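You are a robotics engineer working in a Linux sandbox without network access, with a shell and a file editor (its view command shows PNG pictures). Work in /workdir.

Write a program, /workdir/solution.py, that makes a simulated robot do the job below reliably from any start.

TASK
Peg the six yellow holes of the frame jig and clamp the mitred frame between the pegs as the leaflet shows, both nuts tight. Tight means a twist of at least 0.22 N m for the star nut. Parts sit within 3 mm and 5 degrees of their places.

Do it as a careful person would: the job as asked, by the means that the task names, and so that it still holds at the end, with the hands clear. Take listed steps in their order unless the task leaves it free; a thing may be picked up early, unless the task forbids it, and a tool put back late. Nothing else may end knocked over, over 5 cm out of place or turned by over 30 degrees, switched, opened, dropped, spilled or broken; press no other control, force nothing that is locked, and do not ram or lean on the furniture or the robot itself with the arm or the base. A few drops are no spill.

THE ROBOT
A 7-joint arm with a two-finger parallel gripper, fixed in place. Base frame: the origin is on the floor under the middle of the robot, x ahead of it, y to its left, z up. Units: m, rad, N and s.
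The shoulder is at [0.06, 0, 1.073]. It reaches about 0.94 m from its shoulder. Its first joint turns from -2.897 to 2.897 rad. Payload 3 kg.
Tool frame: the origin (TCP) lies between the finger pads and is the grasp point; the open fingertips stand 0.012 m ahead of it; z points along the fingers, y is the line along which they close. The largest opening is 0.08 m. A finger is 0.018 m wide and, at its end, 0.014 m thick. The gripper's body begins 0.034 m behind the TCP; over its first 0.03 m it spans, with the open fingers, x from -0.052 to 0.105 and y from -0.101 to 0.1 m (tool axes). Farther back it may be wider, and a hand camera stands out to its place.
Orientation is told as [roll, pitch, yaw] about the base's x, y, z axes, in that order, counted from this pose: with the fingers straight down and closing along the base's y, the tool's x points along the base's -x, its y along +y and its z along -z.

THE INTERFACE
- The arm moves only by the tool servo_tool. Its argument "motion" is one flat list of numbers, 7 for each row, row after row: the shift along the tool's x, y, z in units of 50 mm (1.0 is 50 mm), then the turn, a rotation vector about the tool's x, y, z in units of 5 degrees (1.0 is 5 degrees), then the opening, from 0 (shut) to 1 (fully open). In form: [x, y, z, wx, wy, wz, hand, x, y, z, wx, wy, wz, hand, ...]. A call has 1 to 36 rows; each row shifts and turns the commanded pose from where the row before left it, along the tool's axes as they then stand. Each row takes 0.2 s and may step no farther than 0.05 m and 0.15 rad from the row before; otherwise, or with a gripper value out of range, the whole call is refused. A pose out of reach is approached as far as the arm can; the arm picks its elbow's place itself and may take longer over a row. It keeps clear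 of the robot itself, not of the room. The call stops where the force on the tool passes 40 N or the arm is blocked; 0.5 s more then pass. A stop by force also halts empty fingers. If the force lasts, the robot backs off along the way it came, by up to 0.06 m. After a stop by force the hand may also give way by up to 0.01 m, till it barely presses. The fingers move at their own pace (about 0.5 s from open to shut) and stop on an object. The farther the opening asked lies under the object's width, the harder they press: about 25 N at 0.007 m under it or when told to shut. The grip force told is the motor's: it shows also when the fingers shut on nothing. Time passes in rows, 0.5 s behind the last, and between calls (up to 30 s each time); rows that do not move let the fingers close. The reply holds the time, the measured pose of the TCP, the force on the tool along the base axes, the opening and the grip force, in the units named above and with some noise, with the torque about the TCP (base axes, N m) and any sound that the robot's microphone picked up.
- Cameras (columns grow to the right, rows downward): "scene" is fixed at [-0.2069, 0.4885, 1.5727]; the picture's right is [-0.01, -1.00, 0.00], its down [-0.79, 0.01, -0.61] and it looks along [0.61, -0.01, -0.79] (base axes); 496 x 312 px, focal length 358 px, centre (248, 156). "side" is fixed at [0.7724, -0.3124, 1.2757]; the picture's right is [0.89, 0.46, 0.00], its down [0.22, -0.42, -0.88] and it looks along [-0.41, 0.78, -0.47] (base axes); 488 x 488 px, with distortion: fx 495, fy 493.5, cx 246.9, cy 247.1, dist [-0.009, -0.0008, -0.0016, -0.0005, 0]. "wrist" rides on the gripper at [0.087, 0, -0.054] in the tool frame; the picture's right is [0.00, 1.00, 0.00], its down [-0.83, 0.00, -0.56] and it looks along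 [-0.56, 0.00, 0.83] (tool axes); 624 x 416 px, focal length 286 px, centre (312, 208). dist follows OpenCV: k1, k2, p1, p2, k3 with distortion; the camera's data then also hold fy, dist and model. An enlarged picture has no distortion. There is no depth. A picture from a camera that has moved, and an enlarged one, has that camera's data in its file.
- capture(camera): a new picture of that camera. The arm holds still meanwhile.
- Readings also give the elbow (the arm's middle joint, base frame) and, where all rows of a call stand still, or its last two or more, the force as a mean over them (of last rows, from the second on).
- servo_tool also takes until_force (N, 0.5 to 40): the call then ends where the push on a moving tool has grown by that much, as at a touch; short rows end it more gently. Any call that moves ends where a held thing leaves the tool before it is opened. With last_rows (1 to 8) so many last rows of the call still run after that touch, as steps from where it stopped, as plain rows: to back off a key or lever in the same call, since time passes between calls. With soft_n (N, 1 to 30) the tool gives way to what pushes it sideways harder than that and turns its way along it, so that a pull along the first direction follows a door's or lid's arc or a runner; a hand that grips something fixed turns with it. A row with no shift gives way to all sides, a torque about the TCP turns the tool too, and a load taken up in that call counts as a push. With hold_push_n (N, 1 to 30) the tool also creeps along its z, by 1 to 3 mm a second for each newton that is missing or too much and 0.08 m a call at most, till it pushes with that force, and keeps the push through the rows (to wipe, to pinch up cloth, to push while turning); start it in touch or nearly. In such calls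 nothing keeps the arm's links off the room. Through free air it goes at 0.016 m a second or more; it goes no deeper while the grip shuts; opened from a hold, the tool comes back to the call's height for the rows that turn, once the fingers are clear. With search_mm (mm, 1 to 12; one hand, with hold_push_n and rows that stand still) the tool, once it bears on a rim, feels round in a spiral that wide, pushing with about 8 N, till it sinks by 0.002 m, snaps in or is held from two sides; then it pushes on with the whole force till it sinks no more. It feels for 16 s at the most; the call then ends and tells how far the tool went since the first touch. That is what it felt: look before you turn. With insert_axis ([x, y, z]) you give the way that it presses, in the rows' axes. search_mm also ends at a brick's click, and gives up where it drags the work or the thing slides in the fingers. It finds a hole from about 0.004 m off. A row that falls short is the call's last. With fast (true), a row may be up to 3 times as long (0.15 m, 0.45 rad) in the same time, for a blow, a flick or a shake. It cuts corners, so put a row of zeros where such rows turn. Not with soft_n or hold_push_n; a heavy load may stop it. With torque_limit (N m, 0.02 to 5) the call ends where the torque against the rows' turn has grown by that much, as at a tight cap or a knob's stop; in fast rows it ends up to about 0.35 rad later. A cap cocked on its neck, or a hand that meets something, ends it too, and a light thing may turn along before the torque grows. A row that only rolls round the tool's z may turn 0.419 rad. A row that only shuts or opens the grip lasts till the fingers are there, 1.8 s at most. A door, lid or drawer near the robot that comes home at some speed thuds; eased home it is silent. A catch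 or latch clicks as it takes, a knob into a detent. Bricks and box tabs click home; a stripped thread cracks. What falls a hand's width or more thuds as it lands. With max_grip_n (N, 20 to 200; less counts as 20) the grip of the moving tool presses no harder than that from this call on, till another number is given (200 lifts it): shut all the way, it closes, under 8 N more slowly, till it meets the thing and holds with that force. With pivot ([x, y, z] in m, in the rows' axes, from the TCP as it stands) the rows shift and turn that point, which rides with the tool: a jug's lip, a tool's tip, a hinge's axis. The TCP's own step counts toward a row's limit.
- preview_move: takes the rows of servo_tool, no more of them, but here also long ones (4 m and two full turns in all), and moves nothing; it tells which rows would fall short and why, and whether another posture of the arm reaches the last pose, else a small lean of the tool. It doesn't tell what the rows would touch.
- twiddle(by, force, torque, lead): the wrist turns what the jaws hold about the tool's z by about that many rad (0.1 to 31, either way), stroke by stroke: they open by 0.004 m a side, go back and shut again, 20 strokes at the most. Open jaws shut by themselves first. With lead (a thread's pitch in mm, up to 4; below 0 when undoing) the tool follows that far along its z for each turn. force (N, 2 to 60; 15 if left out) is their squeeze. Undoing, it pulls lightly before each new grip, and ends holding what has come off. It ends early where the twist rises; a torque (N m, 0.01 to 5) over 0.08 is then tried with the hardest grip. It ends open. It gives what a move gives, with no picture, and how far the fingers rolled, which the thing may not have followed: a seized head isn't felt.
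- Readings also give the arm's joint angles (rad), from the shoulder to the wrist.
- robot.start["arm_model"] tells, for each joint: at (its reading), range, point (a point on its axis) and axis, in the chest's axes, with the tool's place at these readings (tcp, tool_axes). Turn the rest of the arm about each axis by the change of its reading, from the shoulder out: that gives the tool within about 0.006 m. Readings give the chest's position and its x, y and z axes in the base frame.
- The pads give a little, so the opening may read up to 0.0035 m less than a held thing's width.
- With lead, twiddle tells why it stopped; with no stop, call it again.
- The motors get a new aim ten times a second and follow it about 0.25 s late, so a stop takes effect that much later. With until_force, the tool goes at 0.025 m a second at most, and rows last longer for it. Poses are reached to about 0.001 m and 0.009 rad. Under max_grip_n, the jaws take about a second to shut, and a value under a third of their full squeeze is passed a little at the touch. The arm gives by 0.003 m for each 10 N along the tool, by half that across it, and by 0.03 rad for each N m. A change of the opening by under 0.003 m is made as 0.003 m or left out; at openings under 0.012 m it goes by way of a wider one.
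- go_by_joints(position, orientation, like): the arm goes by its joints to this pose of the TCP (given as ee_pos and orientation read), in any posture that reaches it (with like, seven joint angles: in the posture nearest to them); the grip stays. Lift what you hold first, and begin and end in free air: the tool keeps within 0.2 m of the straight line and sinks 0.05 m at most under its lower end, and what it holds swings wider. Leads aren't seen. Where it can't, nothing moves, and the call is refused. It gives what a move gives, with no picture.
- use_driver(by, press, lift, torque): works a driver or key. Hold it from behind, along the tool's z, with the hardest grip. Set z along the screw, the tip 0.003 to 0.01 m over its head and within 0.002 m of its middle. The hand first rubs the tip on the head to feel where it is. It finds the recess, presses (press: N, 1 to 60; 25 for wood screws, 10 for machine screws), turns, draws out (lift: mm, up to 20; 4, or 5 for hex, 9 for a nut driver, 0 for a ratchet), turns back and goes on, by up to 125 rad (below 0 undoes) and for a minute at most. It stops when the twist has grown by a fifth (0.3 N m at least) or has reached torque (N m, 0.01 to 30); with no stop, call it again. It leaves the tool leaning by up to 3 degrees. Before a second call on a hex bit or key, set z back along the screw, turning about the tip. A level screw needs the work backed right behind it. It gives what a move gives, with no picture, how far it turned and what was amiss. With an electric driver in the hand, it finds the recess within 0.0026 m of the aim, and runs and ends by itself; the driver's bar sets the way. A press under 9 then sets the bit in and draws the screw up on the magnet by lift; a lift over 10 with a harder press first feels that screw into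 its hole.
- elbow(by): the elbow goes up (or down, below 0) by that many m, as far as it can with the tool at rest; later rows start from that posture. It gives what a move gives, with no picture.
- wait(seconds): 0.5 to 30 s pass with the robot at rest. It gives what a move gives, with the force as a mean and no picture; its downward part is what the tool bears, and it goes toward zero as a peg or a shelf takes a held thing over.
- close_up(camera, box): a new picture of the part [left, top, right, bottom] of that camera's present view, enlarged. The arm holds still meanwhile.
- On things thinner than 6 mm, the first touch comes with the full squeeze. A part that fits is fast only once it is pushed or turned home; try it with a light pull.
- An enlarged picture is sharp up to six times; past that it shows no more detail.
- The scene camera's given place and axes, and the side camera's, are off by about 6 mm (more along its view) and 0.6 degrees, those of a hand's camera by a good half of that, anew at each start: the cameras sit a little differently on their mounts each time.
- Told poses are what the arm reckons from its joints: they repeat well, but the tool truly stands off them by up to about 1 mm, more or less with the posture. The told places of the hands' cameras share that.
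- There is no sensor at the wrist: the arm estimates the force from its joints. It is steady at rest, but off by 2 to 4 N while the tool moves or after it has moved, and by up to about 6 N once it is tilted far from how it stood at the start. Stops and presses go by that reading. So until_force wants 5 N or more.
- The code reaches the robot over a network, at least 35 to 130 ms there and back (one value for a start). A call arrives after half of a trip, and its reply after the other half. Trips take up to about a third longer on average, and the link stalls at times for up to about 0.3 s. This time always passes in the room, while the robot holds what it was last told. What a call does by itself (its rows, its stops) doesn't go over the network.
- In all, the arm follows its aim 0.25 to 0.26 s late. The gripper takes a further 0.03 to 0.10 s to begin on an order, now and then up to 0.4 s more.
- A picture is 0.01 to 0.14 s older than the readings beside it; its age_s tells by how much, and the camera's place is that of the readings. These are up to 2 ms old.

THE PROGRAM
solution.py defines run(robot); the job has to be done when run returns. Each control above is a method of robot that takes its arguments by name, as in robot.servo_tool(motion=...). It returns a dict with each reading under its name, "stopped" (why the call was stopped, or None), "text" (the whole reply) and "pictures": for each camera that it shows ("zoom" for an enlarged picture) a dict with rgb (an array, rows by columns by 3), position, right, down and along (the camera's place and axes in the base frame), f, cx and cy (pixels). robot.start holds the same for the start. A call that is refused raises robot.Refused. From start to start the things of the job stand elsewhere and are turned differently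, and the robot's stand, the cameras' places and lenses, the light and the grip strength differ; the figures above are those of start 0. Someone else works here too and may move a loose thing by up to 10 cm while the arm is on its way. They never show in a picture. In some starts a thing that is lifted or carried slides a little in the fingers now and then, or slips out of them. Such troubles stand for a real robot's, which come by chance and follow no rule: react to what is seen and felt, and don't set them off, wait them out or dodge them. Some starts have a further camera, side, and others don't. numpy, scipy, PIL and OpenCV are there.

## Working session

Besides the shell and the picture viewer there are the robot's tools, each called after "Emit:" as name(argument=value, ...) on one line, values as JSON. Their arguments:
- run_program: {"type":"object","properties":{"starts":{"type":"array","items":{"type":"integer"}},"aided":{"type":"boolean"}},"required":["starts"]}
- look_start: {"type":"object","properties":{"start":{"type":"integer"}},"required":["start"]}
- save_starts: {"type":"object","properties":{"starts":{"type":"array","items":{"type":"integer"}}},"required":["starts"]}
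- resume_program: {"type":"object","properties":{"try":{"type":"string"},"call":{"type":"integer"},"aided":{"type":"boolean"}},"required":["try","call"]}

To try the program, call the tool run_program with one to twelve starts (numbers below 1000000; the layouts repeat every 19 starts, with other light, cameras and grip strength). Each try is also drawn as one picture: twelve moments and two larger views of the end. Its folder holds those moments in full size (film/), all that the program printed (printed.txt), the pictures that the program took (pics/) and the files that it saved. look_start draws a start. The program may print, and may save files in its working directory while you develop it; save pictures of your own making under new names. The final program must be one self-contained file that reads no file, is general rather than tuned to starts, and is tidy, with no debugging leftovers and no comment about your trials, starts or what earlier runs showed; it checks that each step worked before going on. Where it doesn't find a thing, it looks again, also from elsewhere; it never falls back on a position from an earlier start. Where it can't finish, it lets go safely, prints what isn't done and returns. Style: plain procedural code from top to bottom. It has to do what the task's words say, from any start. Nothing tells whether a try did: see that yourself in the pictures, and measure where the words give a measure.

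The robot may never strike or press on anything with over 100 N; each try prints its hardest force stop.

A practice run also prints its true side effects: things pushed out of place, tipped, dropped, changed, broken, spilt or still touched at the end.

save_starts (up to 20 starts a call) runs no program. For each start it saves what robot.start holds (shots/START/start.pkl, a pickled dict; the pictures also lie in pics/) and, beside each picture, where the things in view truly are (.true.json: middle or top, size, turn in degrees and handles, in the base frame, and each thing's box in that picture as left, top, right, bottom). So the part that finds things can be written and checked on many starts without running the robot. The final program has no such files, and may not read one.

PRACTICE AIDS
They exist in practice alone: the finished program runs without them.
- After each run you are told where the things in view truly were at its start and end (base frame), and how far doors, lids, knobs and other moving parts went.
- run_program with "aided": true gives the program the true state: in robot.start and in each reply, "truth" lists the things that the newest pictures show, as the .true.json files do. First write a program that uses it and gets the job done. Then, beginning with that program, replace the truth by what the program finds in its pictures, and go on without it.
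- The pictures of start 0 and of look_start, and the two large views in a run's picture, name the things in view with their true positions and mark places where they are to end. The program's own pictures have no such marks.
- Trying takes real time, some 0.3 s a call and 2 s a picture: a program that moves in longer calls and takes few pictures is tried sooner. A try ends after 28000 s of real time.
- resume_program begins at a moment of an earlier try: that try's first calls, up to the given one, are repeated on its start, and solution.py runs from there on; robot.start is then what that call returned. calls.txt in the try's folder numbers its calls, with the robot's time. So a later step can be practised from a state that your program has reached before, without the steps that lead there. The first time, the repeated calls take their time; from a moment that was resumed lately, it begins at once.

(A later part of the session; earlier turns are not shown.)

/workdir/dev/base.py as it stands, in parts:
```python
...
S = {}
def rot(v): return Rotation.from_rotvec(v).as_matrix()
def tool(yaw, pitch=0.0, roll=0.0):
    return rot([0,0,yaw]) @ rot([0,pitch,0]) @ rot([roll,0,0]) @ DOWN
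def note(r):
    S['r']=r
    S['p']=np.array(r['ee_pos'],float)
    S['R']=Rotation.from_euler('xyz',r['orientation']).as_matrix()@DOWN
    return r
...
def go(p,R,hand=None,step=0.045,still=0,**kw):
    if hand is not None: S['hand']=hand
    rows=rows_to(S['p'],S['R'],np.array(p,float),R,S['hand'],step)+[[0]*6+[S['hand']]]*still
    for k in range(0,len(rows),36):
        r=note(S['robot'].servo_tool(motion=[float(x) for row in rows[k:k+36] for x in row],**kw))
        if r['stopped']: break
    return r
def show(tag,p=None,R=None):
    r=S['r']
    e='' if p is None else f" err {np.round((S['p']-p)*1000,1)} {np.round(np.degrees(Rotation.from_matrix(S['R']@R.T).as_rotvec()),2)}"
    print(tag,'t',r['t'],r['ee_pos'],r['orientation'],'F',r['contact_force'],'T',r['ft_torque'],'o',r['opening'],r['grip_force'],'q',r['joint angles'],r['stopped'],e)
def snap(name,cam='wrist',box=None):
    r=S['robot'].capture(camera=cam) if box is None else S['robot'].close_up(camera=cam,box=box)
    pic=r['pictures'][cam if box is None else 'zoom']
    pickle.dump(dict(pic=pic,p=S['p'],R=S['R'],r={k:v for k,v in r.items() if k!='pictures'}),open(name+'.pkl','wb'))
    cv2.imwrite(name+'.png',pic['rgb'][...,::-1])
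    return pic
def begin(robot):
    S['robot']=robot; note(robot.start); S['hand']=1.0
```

View /workdir/v.png

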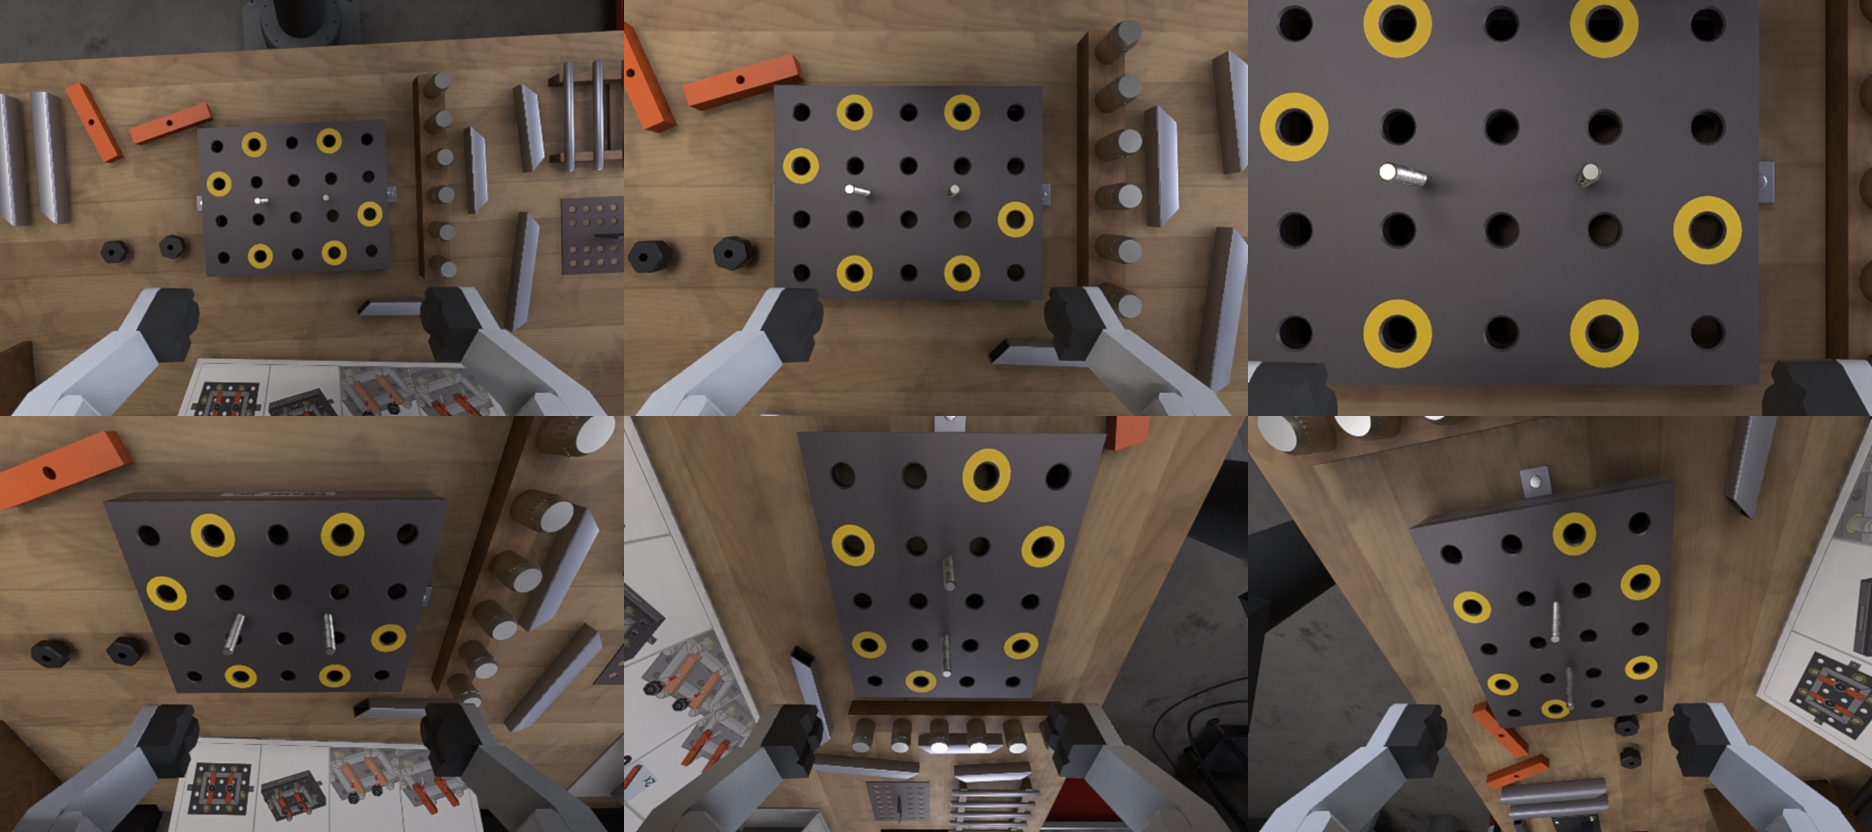

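View /workdir/v2.png

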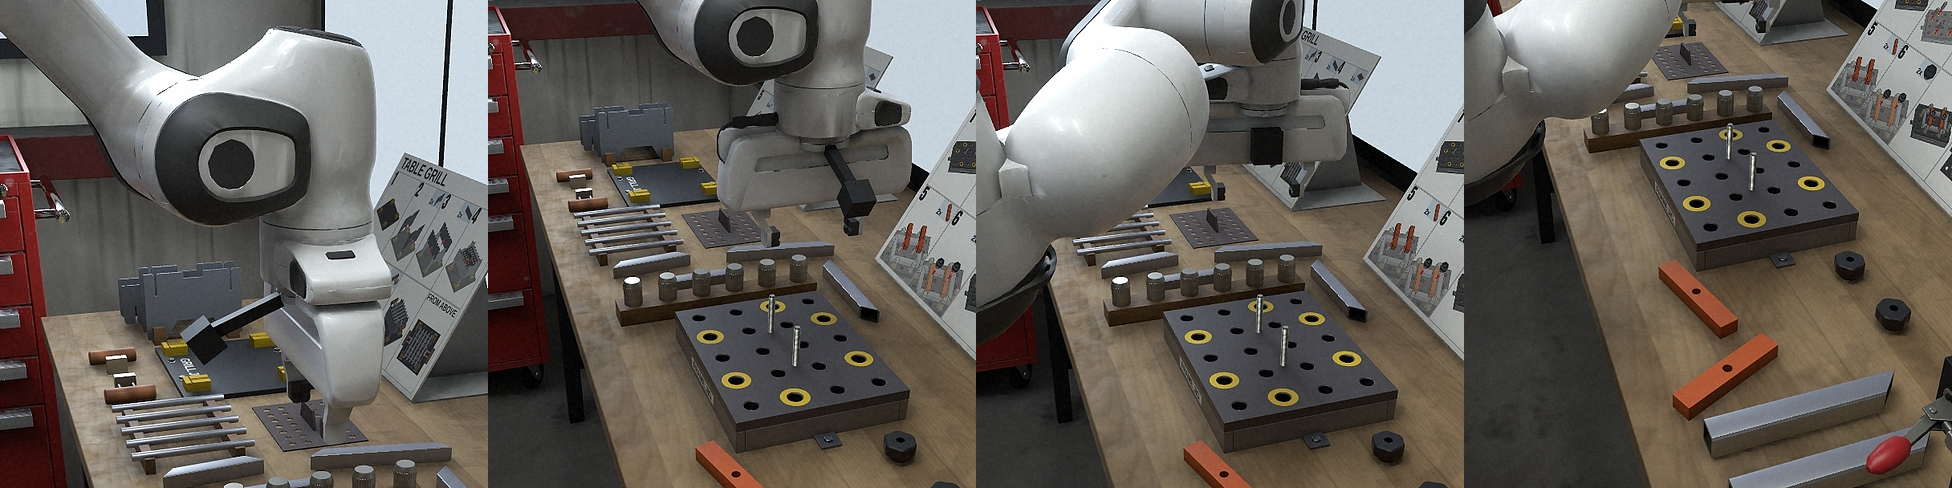

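```bash
cd /workdir; cat > dev/m1.py <<'E'
import pickle,numpy as np,cv2
from scipy.optimize import least_squares
from scipy.spatial.transform import Rotation
D='runs/004_start0/'
V={n:pickle.load(open(D+n+'.pkl','rb')) for n in ['a','b','bz','c','d','e','i']}
print(V['a']['r']); print(V['bz']['r'])
def rings(pic):
    im=pic['rgb'].astype(np.float32)
    y=np.minimum(im[...,0],im[...,1])-im[...,2]
    m=((y>65)).astype(np.uint8)
    cs,h=cv2.findContours(m,cv2.RETR_CCOMP,cv2.CHAIN_APPROX_NONE)
    out=[]
    for c,hh in zip(cs,h[0]):
        if hh[3]<0 and hh[2]>=0 and len(c)>30:
            e=cv2.fitEllipse(c); 
            # subpixel edge
            pts=[]
            for a in np.linspace(0,2*np.pi,72,endpoint=False):
                t=np.radians(e[2]);d=np.array([[np.cos(t),-np.sin(t)],[np.sin(t),np.cos(t)]])@np.array([e[1][0]/2*np.cos(a),e[1][1]/2*np.sin(a)])
                L=np.linalg.norm(d);s=np.linspace(L-2.5,L+3.5,25);P=np.array(e[0])+np.outer(s,d/L)
                v=cv2.remap(y,P[None,:,0].astype(np.float32),P[None,:,1].astype(np.float32),cv2.INTER_LINEAR)[0]
                mid=(v[:3].mean()+v[-3:].mean())/2
                k=np.argmax(v<mid)
                if k>0 and v[:3].mean()-v[-3:].mean()>60: pts.append(P[k-1]+(P[k]-P[k-1])*(v[k-1]-mid)/(v[k-1]-v[k]))
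            out.append(np.array(pts))
    return out
def back(pic,uv,z,dw=np.zeros(3),dt=np.zeros(3),off=0.5):
    M=np.array([pic['right'],pic['down'],pic['along']]).T
    c=pic['position']+M@dt; M=M@Rotation.from_rotvec(dw).as_matrix()
    d=np.c_[(uv[:,0]+off-pic['cx'])/pic['f'],(uv[:,1]+off-pic['cy'])/pic['f'],np.ones(len(uv))]@M.T
    return c+d*((z-c[2])/d[:,2])[:,None]
obs=[]
a=np.radians(-45);Rr=np.array([[np.cos(a),-np.sin(a)],[np.sin(a),np.cos(a)]]);c0=np.array([.311,.573])
G=np.array([[-50,-75],[50,-75],[-50,75],[50,75],[-100,25],[100,-25]])/1000
for n,v in V.items():
    for r in rings(v['pic']):
        P=back(v['pic'],r,0.775); q=(P[:,:2].mean(0)-c0)@Rr
        k=np.argmin(np.linalg.norm(G+[0.18,0.02]-q,axis=1)); obs.append((n,k,r))
        if n=='b':print(n,k,q.round(4))
def res(x,det=False):
    out=[]
    for n,k,r in obs:
        P=back(V[n]['pic'],r,x[3],x[6:9],x[9:12]);th=x[2]
        ctr=x[:2]+np.array([[np.cos(th),-np.sin(th)],[np.sin(th),np.cos(th)]])@G[k]*x[5]
        e=np.linalg.norm(P[:,:2]-ctr,axis=1)-x[4]
        if det: 
            u=(P[:,:2]-ctr);u/=np.linalg.norm(u,axis=1)[:,None]
            print(n,k,(np.linalg.lstsq(np.c_[u,np.ones(len(u))],e,rcond=None)[0]*1000).round(2))
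        out.append(e*1000)
    return np.concatenate(out)
x0=np.r_[c0+Rr@[0.18,0.02],a,0.775,0.016,1,np.zeros(6)]
s=least_squares(res,x0,x_scale=0.001,loss='soft_l1',f_scale=0.3);x=s.x
print(x.round(5),np.degrees(x[2]),(x[:2]-c0)@Rr,np.std(res(x)));res(x,True)
np.save('cal0.npy',x)
E
python3 dev/m1.py
```

```text
{'stopped': None, 'text': 'taken', 'taken': '', 'truth': [{'name': 'locating peg', 'centre': [0.226, 0.488, 0.772], 'size': [0.025, 0.025, 0.052], 'yaw': -45.0, 'tilt': 0, 'foot_top_z': [0.746, 0.798]}, {'name': 'locating peg', 'centre': [0.26, 0.522, 0.772], 'size': [0.025, 0.025, 0.052], 'yaw': -45.0, 'tilt': 0, 'foot_top_z': [0.746, 0.798]}, {'name': 'locating peg', 'centre': [0.294, 0.556, 0.772], 'size': [0.025, 0.025, 0.052], 'yaw': -45.0, 'tilt': 0, 'foot_top_z': [0.746, 0.798]}, {'name': 'locating peg', 'centre': [0.328, 0.59, 0.772], 'size': [0.025, 0.025, 0.052], 'yaw': -45.0, 'tilt': 0, 'foot_top_z': [0.746, 0.798]}, {'name': 'locating peg', 'centre': [0.362, 0.624, 0.772], 'size': [0.025, 0.025, 0.052], 'yaw': -45.0, 'tilt': 0, 'foot_top_z': [0.746, 0.798]}, {'name': 'locating peg', 'centre': [0.396, 0.658, 0.772], 'size': [0.025, 0.025, 0.052], 'yaw': -45.0, 'tilt': 0, 'foot_top_z': [0.746, 0.798]}, {'name': 'long mitred tube', 'centre': [0.461, 0.684, 0.75], 'size': [0.174, 0.02, 0.02], 'yaw': 133.0, 'tilt': 0, 'foot_top_z': [0.74, 0.76]}, {'name': 'long mitred tube', 'centre': [0.321, 0.763, 0.75], 'size': [0.174, 0.02, 0.02], 'yaw': 36.0, 'tilt': 0, 'foot_top_z': [0.74, 0.76]}, {'name': 'short mitred tube', 'centre': [0.259, 0.613, 0.75], 'size': [0.124, 0.02, 0.02], 'yaw': 46.0, 'tilt': 0, 'foot_top_z': [0.74, 0.76]}, {'name': 'short mitred tube', 'centre': [0.165, 0.628, 0.75], 'size': [0.124, 0.02, 0.02], 'yaw': 51.0, 'tilt': 0, 'foot_top_z':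 [0.74, 0.76]}, {'name': 'clamp bridge', 'centre': [0.504, 0.244, 0.748], 'size': [0.022, 0.116, 0.016], 'yaw': -119.0, 'tilt': 0, 'foot_top_z': [0.74, 0.756]}, {'name': 'clamp bridge', 'centre': [0.577, 0.161, 0.748], 'size': [0.022, 0.116, 0.016], 'yaw': -21.0, 'tilt': 0, 'foot_top_z': [0.74, 0.756]}, {'name': 'star nut', 'centre': [0.633, 0.364, 0.751], 'size': [0.034, 0.034, 0.022], 'yaw': -34.0, 'tilt': 0, 'foot_top_z': [0.74, 0.762]}, {'name': 'star nut', 'centre': [0.695, 0.306, 0.751], 'size': [0.034, 0.034, 0.022], 'yaw': -74.0, 'tilt': 0, 'foot_top_z': [0.74, 0.762]}, {'name': 'leaflet', 'centre': [0.672, 0.722, 0.873], 'size': [0.42, 0.193, 0.265], 'yaw': -49.0, 'tilt': 0, 'foot_top_z': [0.74, 1.005]}]}
{'stopped': None, 'text': '1.93 times; it has an f, cx and cy of its own', '1.93 times; it has an f, cx and cy of its own': '', 'truth': [{'name': 'locating peg', 'centre': [0.226, 0.488, 0.772], 'size': [0.025, 0.025, 0.052], 'yaw': -45.0, 'tilt': 0, 'foot_top_z': [0.746, 0.798]}, {'name': 'locating peg', 'centre': [0.26, 0.522, 0.772], 'size': [0.025, 0.025, 0.052], 'yaw': -45.0, 'tilt': 0, 'foot_top_z': [0.746, 0.798]}, {'name': 'locating peg', 'centre': [0.294, 0.556, 0.772], 'size': [0.025, 0.025, 0.052], 'yaw': -45.0, 'tilt': 0, 'foot_top_z': [0.746, 0.798]}, {'name': 'locating peg', 'centre': [0.328, 0.59, 0.772], 'size': [0.025, 0.025, 0.052], 'yaw': -45.0, 'tilt': 0, 'foot_top_z': [0.746, 0.798]}, {'name': 'locating peg', 'centre': [0.362, 0.624, 0.772], 'size': [0.025, 0.025, 0.052], 'yaw': -45.0, 'tilt': 0, 'foot_top_z': [0.746, 0.798]}, {'name': 'locating peg', 'centre': [0.396, 0.658, 0.772], 'size': [0.025, 0.025, 0.052], 'yaw': -45.0, 'tilt': 0, 'foot_top_z': [0.746, 0.798]}, {'name': 'long mitred tube', 'centre': [0.461, 0.684, 0.75], 'size': [0.174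, 0.02, 0.02], 'yaw': 133.0, 'tilt': 0, 'foot_top_z': [0.74, 0.76]}, {'name': 'long mitred tube', 'centre': [0.321, 0.763, 0.75], 'size': [0.174, 0.02, 0.02], 'yaw': 36.0, 'tilt': 0, 'foot_top_z': [0.74, 0.76]}, {'name': 'short mitred tube', 'centre': [0.259, 0.613, 0.75], 'size': [0.124, 0.02, 0.02], 'yaw': 46.0, 'tilt': 0, 'foot_top_z': [0.74, 0.76]}, {'name': 'short mitred tube', 'centre': [0.165, 0.628, 0.75], 'size': [0.124, 0.02, 0.02], 'yaw': 51.0, 'tilt': 0, 'foot_top_z': [0.74, 0.76]}, {'name': 'clamp bridge', 'centre': [0.504, 0.244, 0.748], 'size': [0.022, 0.116, 0.016], 'yaw': -119.0, 'tilt': 0, 'foot_top_z': [0.74, 0.756]}, {'name': 'clamp bridge', 'centre': [0.577, 0.161, 0.748], 'size': [0.022, 0.116, 0.016], 'yaw': -21.0, 'tilt': 0, 'foot_top_z': [0.74, 0.756]}, {'name': 'star nut', 'centre': [0.633, 0.364, 0.751], 'size': [0.034, 0.034, 0.022], 'yaw': -34.0, 'tilt': 0, 'foot_top_z': [0.74, 0.762]}, {'name': 'star nut', 'centre': [0.695, 0.306, 0.751], 'size': [0.034, 0.034, 0.022], 'yaw': -74.0, 'tilt': 0, 'foot_top_z': [0.74, 0.762]}, {'name': 'leaflet', 'centre': [0.672, 0.722, 0.873], 'size': [0.42, 0.193, 0.265], 'yaw': -49.0, 'tilt': 0, 'foot_top_z': [0.74, 1.005]}, {'name': 'grill rod', 'centre': [0.124, 0.654, 0.76], 'size': [0.15, 0.01, 0.01], 'yaw': 45.0, 'tilt': 0, 'foot_top_z': [0.755, 0.765]}]}
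b 2 [0.1462 0.0932]
b 3 [0.2489 0.0936]
b 4 [0.0951 0.0417]
b 5 [ 0.3008 -0.009 ]
b 0 [ 0.1466 -0.0608]
b 1 [ 0.2495 -0.0607]
[ 4.6333e-01  4.4892e-01 -7.8675e-01  7.7993e-01  1.6520e-02  1.0004e+00
 -3.6700e-03  4.0600e-03  4.2400e-03  4.7000e-04  2.3200e-03  2.0300e-03] -45.07734612541739 [0.19545219 0.01997551] 0.29876534588078374
a 3 [-0.05 -0.08  0.05]
a 2 [ 0.   -0.07  0.09]
a 4 [-0.07 -0.07  0.07]
a 5 [-0.04 -0.05 -0.1 ]
a 1 [-0.04 -0.06 -0.1 ]
a 0 [-0.04 -0.09 -0.05]
b 2 [-0.    0.07  0.04]
b 3 [0.06 0.02 0.03]
b 4 [-0.01  0.01  0.04]
b 5 [ 0.01  0.02 -0.05]
b 0 [-0.01  0.01 -0.06]
b 1 [ 0.03  0.01 -0.09]
bz 2 [0.   0.06 0.01]
bz 3 [0.05 0.04 0.01]
bz 4 [-0.02  0.04  0.  ]
bz 5 [ 0.03  0.02 -0.04]
bz 0 [ 0.72  0.73 -0.62]
bz 1 [ 0.86  0.84 -0.72]
c 2 [0.18 0.13 0.04]
c 3 [0.1  0.04 0.14]
c 4 [ 0.2   0.13 -0.05]
c 5 [-0.03  0.09  0.08]
c 1 [0.06 0.09 0.01]
c 0 [0.09 0.05 0.02]
d 4 [-0.05  0.04 -0.08]
d 0 [-0.08 -0.14 -0.03]
d 2 [-0.    0.04 -0.27]
d 1 [ 0.   -0.1   0.02]
d 3 [ 0.08 -0.12  0.03]
d 5 [ 0.07 -0.09 -0.03]
e 5 [-0.24 -0.56 -0.12]
e 1 [ 0.02 -0.05  0.11]
e 3 [-0.03 -0.    0.14]
e 0 [ 0.06 -0.07 -0.05]
e 2 [-0.05 -0.1   0.04]
e 4 [-0.04 -0.09 -0.03]
i 5 [-0.33 -0.19 -0.07]
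i 1 [-0.04  0.26  0.09]
i 3 [-0.17  0.09  0.13]
i 0 [ 0.05  0.21 -0.08]
i 2 [-0.11  0.04 -0.01]
i 4 [-0.08  0.01 -0.05]
```

```bash
cd /workdir; cat > dev/m2.py <<'E'
import pickle,numpy as np,cv2
from scipy.spatial.transform import Rotation
D='runs/004_start0/'
V={n:pickle.load(open(D+n+'.pkl','rb')) for n in ['a','b','bz','c','d','e','i']}
x=np.load('cal0.npy')
def proj(pic,P):
    M=np.array([pic['right'],pic['down'],pic['along']]).T
    c=pic['position']+M@x[9:12]; M=M@Rotation.from_rotvec(x[6:9]).as_matrix()
    q=(P-c)@M
    return np.c_[q[:,0]/q[:,2]*pic['f']+pic['cx']-0.5,q[:,1]/q[:,2]*pic['f']+pic['cy']-0.5]
Rj=Rotation.from_rotvec([0,0,x[2]]).as_matrix();J=np.array([x[0],x[1],0])
t=np.linspace(0,2*np.pi,24)
tiles=[]
for n in ['bz','c','d','e']:
  row=[]
  for sx in (-1,1):
    pic=V[n]['pic'];K=8
    c=proj(pic,(J+Rj@[sx*.038,0,0.805])[None])[0].round().astype(int)
    im=cv2.resize(pic['rgb'][c[1]-30:c[1]+30,c[0]-30:c[0]+30],None,fx=K,fy=K,interpolation=cv2.INTER_CUBIC)
    for z,r in ((0.78,.004),(0.835,.004)):
        P=J+np.c_[sx*.038+r*np.cos(t),r*np.sin(t),z+0*t]@Rj.T
        u=(proj(pic,P)-(c-30)+0.5)*K-0.5
        cv2.polylines(im,[u.round().astype(np.int32)],True,(255,0,0))
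    row.append(im)
  tiles.append(np.vstack(row))
cv2.imwrite('v.png',np.hstack(tiles)[...,::-1])
E
python3 dev/m2.py
```

```text
(no output)
```

View /workdir/v.png

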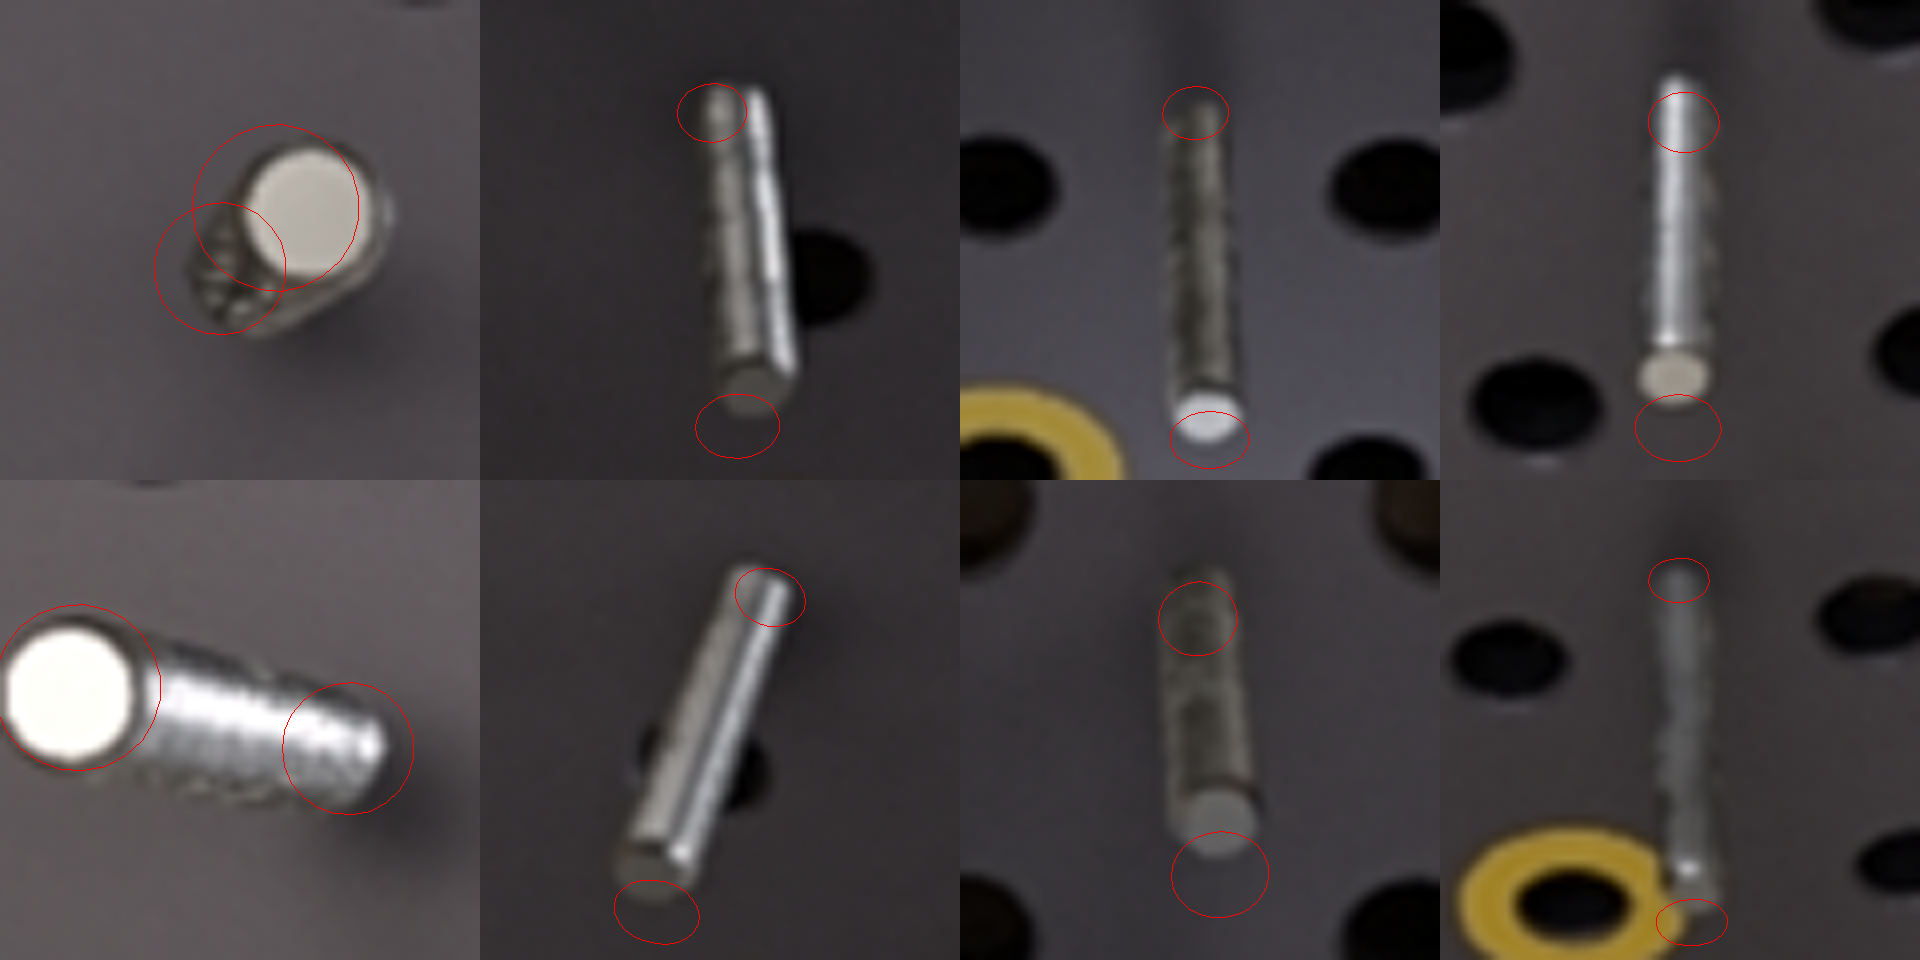

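```bash
cd /workdir; cat >> dev/m2.py <<'E'
from scipy.optimize import least_squares
ob={-1:{'bz':(309,212),'c':(753-480,388),'d':(1206-960,416),'e':(1673-1440,378)},1:{'bz':(68,694-480),'c':(648-480,874-480),'d':(1220-960,822-480)}}
for sx in ob:
    def res(p):
        o=[]
        for n,u in ob[sx].items():
            pic=V[n]['pic'];c=proj(pic,(J+Rj@[sx*.038,0,0.805])[None])[0].round().astype(int)
            o+=list(proj(pic,(J+Rj@p)[None])[0]-((np.array(u)+.5)/8-.5+c-30))
        return o
    s=least_squares(res,[sx*.04,0,.83]);print(s.x,s.fun.round(2))
E
python3 dev/m2.py
cat > dev/e2.py <<'E'
def run(robot):
    begin(robot)
    a=np.radians(-45); Rr=rot([0,0,a]); c=np.array([0.311,0.573,0]); W=lambda x,y,z:c+Rr@np.array([x,y,z])
    yaw=a+np.pi/2
    CAM=np.array([0.087,0,-0.054])
    def look(name,tgt,dist,yaw,pitch):
        R=tool(yaw,pitch); al=R@np.array([-0.56,0,0.83]); al/=np.linalg.norm(al)
        p=tgt-al*dist-R@CAM
        r=go(p,R); show(name,p,R); 
        pic=snap(name)
    look('f',W(-0.08,0.03,0.75),0.35,yaw,0.3)
    look('g',W(0.41,0.03,0.75),0.35,yaw,0.3)
    look('h',W(0.375,0.08,0.75),0.17,yaw,0.0)
    snap('hz',box=[260,170,364,246])
    look('h2',W(0.375,0.08,0.75),0.17,yaw,0.6)
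    snap('h2z',box=[260,170,364,246])
    look('i',W(0.369,-0.096,0.75),0.19,yaw,0.6)
    snap('iz',box=[210,140,414,276])
    go(W(0.30,-0.1,0.90),tool(np.radians(27)))
    snap('s1','side',[80,40,380,340])
    go(W(0.30,-0.1,0.90),tool(np.radians(117)),hand=0.3)
    snap('s2','side',[80,40,380,340])
    # peg
    R=tool(yaw+np.pi/2*0)
    pg=W(0,-0.12,0)
    go(pg+[0,0,0.88],R,hand=0.55); show('over',pg+[0,0,0.88],R)
    go(pg+[0,0,0.83],R); show('over',pg+[0,0,0.83],R); snap('p0')
    go(pg+[0,0,0.788],R,step=0.02); show('at',pg+[0,0,0.788],R);snap('p1')
    r=go(S['p'],S['R'],hand=0.0,still=2); show('shut'); snap('p2'); print(r['text'])
    snap('s3','side',[150,200,240,290])
    go(pg+[0,0,0.85],R,step=0.02); show('up',pg+[0,0,0.85],R);snap('p3')
    snap('s4','side',[140,150,240,250])
    snap('p3z',box=[230,240,394,380])
    for k in range(3):
        note(robot.servo_tool(motion=[0,0,0,0,0,0,0]));show('zero',pg+[0,0,0.85],R)
    for k in range(3):
        note(robot.servo_tool(motion=[0.004,0,0,0,0,0,0]));show('x+0.2',pg+[0,0,0.85],R)
    for k in range(3):
        go(pg+[0,0,0.85],R);show('again',pg+[0,0,0.85],R)
    J=np.array([0.46333,0.44892,0]);Rj=rot([0,0,-0.78675])
    h=J+Rj@[-0.05,-0.075,0]
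    go(h+[0,0,0.85],R);show('h',h+[0,0,0.85],R)
    go(h+[0,0,0.826],R);show('h',h+[0,0,0.826],R);snap('p4')
    r=go(h+[0,0,0.80],R,until_force=8,step=0.005);show('in',h+[0,0,0.80],R);snap('p5');print(r['text'])
    snap('s5','side',[190,220,290,320])
E
cat dev/base.py dev/e2.py > solution.py
```

```text
[-3.99352486e-02 -1.17016358e-04  8.29656091e-01] [-0.11  0.05  0.14  0.12  0.27 -0.    0.06 -0.12]
[ 4.00696711e-02 -8.09910642e-05  8.29519319e-01] [ 0.01 -0.11  0.03  0.04 -0.15 -0.05]
```

Emit:
run_program(starts=[0])

```text
start 0: the program ran to its end; ended at 37 s after 44 calls; force stops 0; side effects: layup peg0 is still touched; picture: runs/005_start0/film.png
truly, at the start (base frame, m): locating peg middle [0.226, 0.488, 0.772], turned -45.0 degrees; locating peg middle [0.26, 0.522, 0.772], turned -45.0 degrees; locating peg middle [0.294, 0.556, 0.772], turned -45.0 degrees; locating peg middle [0.328, 0.59, 0.772], turned -45.0 degrees; locating peg middle [0.362, 0.624, 0.772], turned -45.0 degrees; locating peg middle [0.396, 0.658, 0.772], turned -45.0 degrees; long mitred tube middle [0.461, 0.684, 0.75], turned 133.0 degrees; long mitred tube middle [0.321, 0.763, 0.75], turned 36.0 degrees; short mitred tube middle [0.259, 0.613, 0.75], turned 46.0 degrees; short mitred tube middle [0.165, 0.628, 0.75], turned 51.0 degrees; clamp bridge middle [0.504, 0.244, 0.748], turned -119.0 degrees; clamp bridge middle [0.577, 0.161, 0.748], turned -21.0 degrees; star nut middle [0.633, 0.364, 0.751], turned -34.0 degrees; star nut middle [0.695, 0.306, 0.751], turned -74.0 degrees
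truly, at the end (base frame, m): locating peg middle [0.375, 0.432, 0.788], turned -45.0 degrees; locating peg middle [0.26, 0.522, 0.772], turned -45.0 degrees; locating peg middle [0.294, 0.556, 0.772], turned -45.0 degrees; locating peg middle [0.328, 0.59, 0.772], turned -45.0 degrees; locating peg middle [0.362, 0.624, 0.772], turned -45.0 degrees; locating peg middle [0.396, 0.658, 0.772], turned -45.0 degrees; long mitred tube middle [0.461, 0.684, 0.75], turned 133.0 degrees; long mitred tube middle [0.321, 0.763, 0.75], turned 36.0 degrees; short mitred tube middle [0.259, 0.613, 0.75], turned 46.0 degrees; short mitred tube middle [0.165, 0.628, 0.75], turned 51.0 degrees; clamp bridge middle [0.504, 0.244, 0.748], turned -119.0 degrees; clamp bridge middle [0.577, 0.161, 0.748], turned -21.0 degrees; star nut middle [0.633, 0.364, 0.751], turned -34.0 degrees; star nut middle [0.695, 0.306, 0.751], turned -74.0 degrees; grill rod middle [0.124, 0.654, 0.76], turned 45.0 degrees; grill rod middle [0.095, 0.682, 0.76], turned 45.0 degrees
truly, parts that move: left fixture clamp lever turns from 0 (shut) to 98 (open) degrees: 98 at the start, 98 to 98 on the way, 98 at the end
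 2.34, -0.086, 0.518, 0.517] None  err [0.2 0.6 0.5] [-0.2   0.36 -0.08]
x+0.2 t 29.0 [0.2263, 0.4887, 0.8505] [0.002, 0.007, 0.784] F [0.2, 0.8, -3.4] T [-0.1, 0.01, -0.09] o 0.0246 24.1 q [1.07, 0.293, 0.162, 2.34, -0.086, 0.518, 0.517] None  err [0.2 0.6 0.5] [-0.2   0.36 -0.08]
x+0.2 t 29.8 [0.2263, 0.4887, 0.8505] [0.002, 0.007, 0.784] F [0.2, 0.7, -3.4] T [-0.09, 0.0, -0.08] o 0.0246 25.0 q [1.07, 0.293, 0.162, 2.34, -0.086, 0.518, 0.517] None  err [0.2 0.6 0.5] [-0.2   0.36 -0.08]
again t 30.6 [0.2251, 0.4874, 0.8501] [-0.003, 0.0, 0.784] F [1.2, 0.1, -3.1] T [0.04, 0.13, -0.11] o 0.0246 25.4 q [1.079, 0.291, 0.157, 2.346, -0.099, 0.511, 0.532] None  err [-1.  -0.7  0.1] [-0.12 -0.12 -0.08]
again t 31.4 [0.2263, 0.4887, 0.8496] [0.002, -0.007, 0.784] F [0.4, 0.1, -2.8] T [-0.09, 0.17, 0.0] o 0.0246 25.2 q [1.075, 0.293, 0.159, 2.347, -0.096, 0.499, 0.527] None  err [ 0.2  0.6 -0.4] [ 0.36 -0.2  -0.08]
again t 32.2 [0.2264, 0.4877, 0.85] [0.002, 0.007, 0.793] F [1.0, 0.3, -2.5] T [-0.01, 0.23, 0.04] o 0.0246 24.9 q [1.068, 0.293, 0.164, 2.344, -0.086, 0.517, 0.51] None  err [ 0.3 -0.4  0. ] [-0.2   0.36  0.44]
h t 33.8 [0.3752, 0.4312, 0.8505] [-0.005, 0.0, 0.784] F [0.1, -0.1, -1.1] T [-0.18, 0.06, -0.04] o 0.0246 24.9 q [0.841, 0.328, 0.094, 2.281, -0.068, 0.536, 0.206] None  err [ 0.3 -0.2  0.5] [-0.2  -0.2  -0.08]
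h t 34.6 [0.3746, 0.4312, 0.8261] [0.002, -0.005, 0.784] F [-0.3, -0.8, -0.9] T [0.01, 0.14, 0.05] o 0.0246 24.7 q [0.841, 0.384, 0.093, 2.279, -0.073, 0.475, 0.208] None  err [-0.3 -0.2  0.1] [ 0.28 -0.12 -0.08]
in t 36.6 [0.3746, 0.4316, 0.8041] [0.002, -0.004, 0.784] F [-1.1, -0.9, 0.9] T [-0.19, 0.09, -0.01] o 0.0246 25.0 q [0.845, 0.44, 0.087, 2.267, -0.086, 0.435, 0.216] stopped in row 6: the force on the tool changed by as much as was asked; the commanded pose now lies on the row's line, as far along as the tool got  err [-0.3  0.2  4.1] [ 0.24 -0.08 -0.08]
t: 36.6
ee_pos: [0.3746, 0.4316, 0.8041]
orientation: [0.002, -0.004, 0.784]
contact_force: [-1.1, -0.9, 0.9]
ft_torque: [-0.19, 0.09, -0.01]
opening: 0.0246
grip_force: 25.0
joint angles: [0.845, 0.44, 0.087, 2.267, -0.086, 0.435, 0.216]
elbow: [0.1931, 0.1609, 1.3239]
joints allow a turn about the tool's z of: [2.618, -4.538]
chest position: [0.0001, 0.0001, 1.073]
chest axes: [[1.0, 0.0, 0.0], [0.0, 1.0, 0.0], [0.0, 0.0, 1.0]]
stopped in row 6: the force on the tool changed by as much as was asked; the commanded pose now lies on the row's line, as far along as the tool got
```

```bash
cd /workdir/runs/005_start0; cut -c1-250 printed.txt | grep ' err '; python3 -c "
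from PIL import Image
import numpy as np
L=lambda n:np.array(Image.open(n+'.png').convert('RGB'))
Image.fromarray(np.vstack([np.hstack([L('f'),L('g'),L('hz')]),np.hstack([L('h2z'),L('iz'),L('p0')]),np.hstack([L('p3'),L('p3z'),L('p4')])])).save('/workdir/v.png')
Image.fromarray(np.hstack([L('s1'),L('s2'),L('s4'),L('s5')])).save('/workdir/v2.png')"
```

```text
f t 2.2 [0.2516, 0.6272, 1.0081] [0.0, 0.3, 0.789] F [-0.7, -0.2, -0.5] T [-0.04, -0.08, 0.17] o 0.08 0.1 q [1.047, 0.576, 0.251, 1.391, 0.003, 1.456, 0.489] None  err [0.1 0.5 0.4] [-0.   -0.    0.21]
g t 5.1 [0.5968, 0.2777, 1.0071] [0.005, 0.298, 0.787] F [-0.1, 1.2, -0.2] T [-0.34, 0.13, 0.05] o 0.08 0.1 q [0.541, 0.401, -0.047, 1.644, -0.061, 1.386, -0.271] None  err [-1.2 -2.5 -0.6] [0.27 0.11 0.01]
h t 6.8 [0.6273, 0.358, 0.8371] [-0.007, 0.009, 0.777] F [0.5, 0.2, 0.6] T [-0.3, 0.11, 0.05] o 0.08 0.0 q [0.559, 0.674, 0.005, 1.716, -0.017, 0.761, -0.201] None  err [ 0.3 -0.7  0.2] [-0.65  0.08 -0.48]
h2 t 8.8 [0.6537, 0.3857, 0.8274] [0.002, 0.454, 0.785] F [-0.8, 0.4, 0.3] T [-0.14, -0.09, 0.08] o 0.08 0.0 q [0.604, 1.419, -0.01, 0.332, -0.072, 1.838, -0.187] None  err [-9.  -8.7  1.1] [ 5.98 -5.85 -0.08]
i t 11.3 [0.5341, 0.2736, 0.8481] [0.0, 0.601, 0.789] F [-3.1, 1.5, -0.9] T [-0.3, -0.16, 0.2] o 0.08 0.0 q [0.646, 0.644, -0.091, 1.7, -0.077, 1.386, -0.195] None  err [-0.  -0.7  1.8] [-0.04  0.04  0.21]
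over t 19.0 [0.226, 0.4884, 0.8805] [0.0, 0.005, 0.78] F [0.3, -0.4, -0.7] T [0.02, 0.07, 0.14] o 0.0437 0.1 q [1.026, 0.223, 0.211, 2.342, -0.082, 0.586, 0.522] None  err [-0.1  0.3  0.5] [-0.2   0.2  -0.31]
over t 20.0 [0.226, 0.4884, 0.8295] [0.0, -0.003, 0.792] F [0.2, -1.6, -0.3] T [0.04, 0.07, -0.06] o 0.0437 0.1 q [1.091, 0.342, 0.14, 2.342, -0.108, 0.459, 0.527] None  err [-0.1  0.3 -0.5] [ 0.12 -0.12  0.38]
at t 21.4 [0.2265, 0.4878, 0.7891] [0.002, -0.004, 0.784] F [0.1, -0.2, 0.2] T [-0.27, 0.04, -0.04] o 0.0437 0.0 q [1.108, 0.445, 0.117, 2.325, -0.138, 0.374, 0.559] None  err [ 0.4 -0.3  1.1] [ 0.24 -0.08 -0.08]
up t 24.6 [0.2264, 0.4885, 0.8498] [0.002, 0.007, 0.784] F [0.0, -0.2, -3.3] T [0.01, 0.05, -0.07] o 0.0246 25.2 q [1.072, 0.295, 0.162, 2.34, -0.086, 0.518, 0.518] None  err [ 0.3  0.4 -0.2] [-0.2   0.36 -0.08]
zero t 25.7 [0.2264, 0.4887, 0.8505] [0.002, 0.007, 0.784] F [0.2, 0.7, -3.5] T [-0.11, 0.01, -0.07] o 0.0246 24.7 q [1.07, 0.293, 0.162, 2.34, -0.086, 0.518, 0.517] None  err [0.3 0.6 0.5] [-0.2   0.36 -0.08]
zero t 26.5 [0.2263, 0.4887, 0.8505] [0.002, 0.007, 0.784] F [0.2, 0.6, -3.4] T [-0.1, 0.01, -0.08] o 0.0246 25.0 q [1.07, 0.293, 0.162, 2.34, -0.086, 0.518, 0.517] None  err [0.2 0.6 0.5] [-0.2   0.36 -0.08]
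zero t 27.4 [0.2264, 0.4887, 0.8505] [0.002, 0.007, 0.784] F [0.2, 0.7, -3.4] T [-0.11, 0.01, -0.09] o 0.0246 24.9 q [1.07, 0.293, 0.162, 2.34, -0.086, 0.518, 0.517] None  err [0.3 0.6 0.5] [-0.2   0.36 -0.08]
x+0.2 t 28.1 [0.2263, 0.4887, 0.8505] [0.002, 0.007, 0.784] F [0.3, 0.7, -3.4] T [-0.11, 0.0, -0.09] o 0.0246 24.3 q [1.07, 0.293, 0.162, 2.34, -0.086, 0.518, 0.517] None  err [0.2 0.6 0.5] [-0.2   0.36 -0.08]
x+0.2 t 29.0 [0.2263, 0.4887, 0.8505] [0.002, 0.007, 0.784] F [0.2, 0.8, -3.4] T [-0.1, 0.01, -0.09] o 0.0246 24.1 q [1.07, 0.293, 0.162, 2.34, -0.086, 0.518, 0.517] None  err [0.2 0.6 0.5] [-0.2   0.36 -0.08]
x+0.2 t 29.8 [0.2263, 0.4887, 0.8505] [0.002, 0.007, 0.784] F [0.2, 0.7, -3.4] T [-0.09, 0.0, -0.08] o 0.0246 25.0 q [1.07, 0.293, 0.162, 2.34, -0.086, 0.518, 0.517] None  err [0.2 0.6 0.5] [-0.2   0.36 -0.08]
again t 30.6 [0.2251, 0.4874, 0.8501] [-0.003, 0.0, 0.784] F [1.2, 0.1, -3.1] T [0.04, 0.13, -0.11] o 0.0246 25.4 q [1.079, 0.291, 0.157, 2.346, -0.099, 0.511, 0.532] None  err [-1.  -0.7  0.1] [-0.12 -0.12 -0.08]
again t 31.4 [0.2263, 0.4887, 0.8496] [0.002, -0.007, 0.784] F [0.4, 0.1, -2.8] T [-0.09, 0.17, 0.0] o 0.0246 25.2 q [1.075, 0.293, 0.159, 2.347, -0.096, 0.499, 0.527] None  err [ 0.2  0.6 -0.4] [ 0.36 -0.2  -0.08]
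again t 32.2 [0.2264, 0.4877, 0.85] [0.002, 0.007, 0.793] F [1.0, 0.3, -2.5] T [-0.01, 0.23, 0.04] o 0.0246 24.9 q [1.068, 0.293, 0.164, 2.344, -0.086, 0.517, 0.51] None  err [ 0.3 -0.4  0. ] [-0.2   0.36  0.44]
h t 33.8 [0.3752, 0.4312, 0.8505] [-0.005, 0.0, 0.784] F [0.1, -0.1, -1.1] T [-0.18, 0.06, -0.04] o 0.0246 24.9 q [0.841, 0.328, 0.094, 2.281, -0.068, 0.536, 0.206] None  err [ 0.3 -0.2  0.5] [-0.2  -0.2  -0.08]
h t 34.6 [0.3746, 0.4312, 0.8261] [0.002, -0.005, 0.784] F [-0.3, -0.8, -0.9] T [0.01, 0.14, 0.05] o 0.0246 24.7 q [0.841, 0.384, 0.093, 2.279, -0.073, 0.475, 0.208] None  err [-0.3 -0.2  0.1] [ 0.28 -0.12 -0.08]
```

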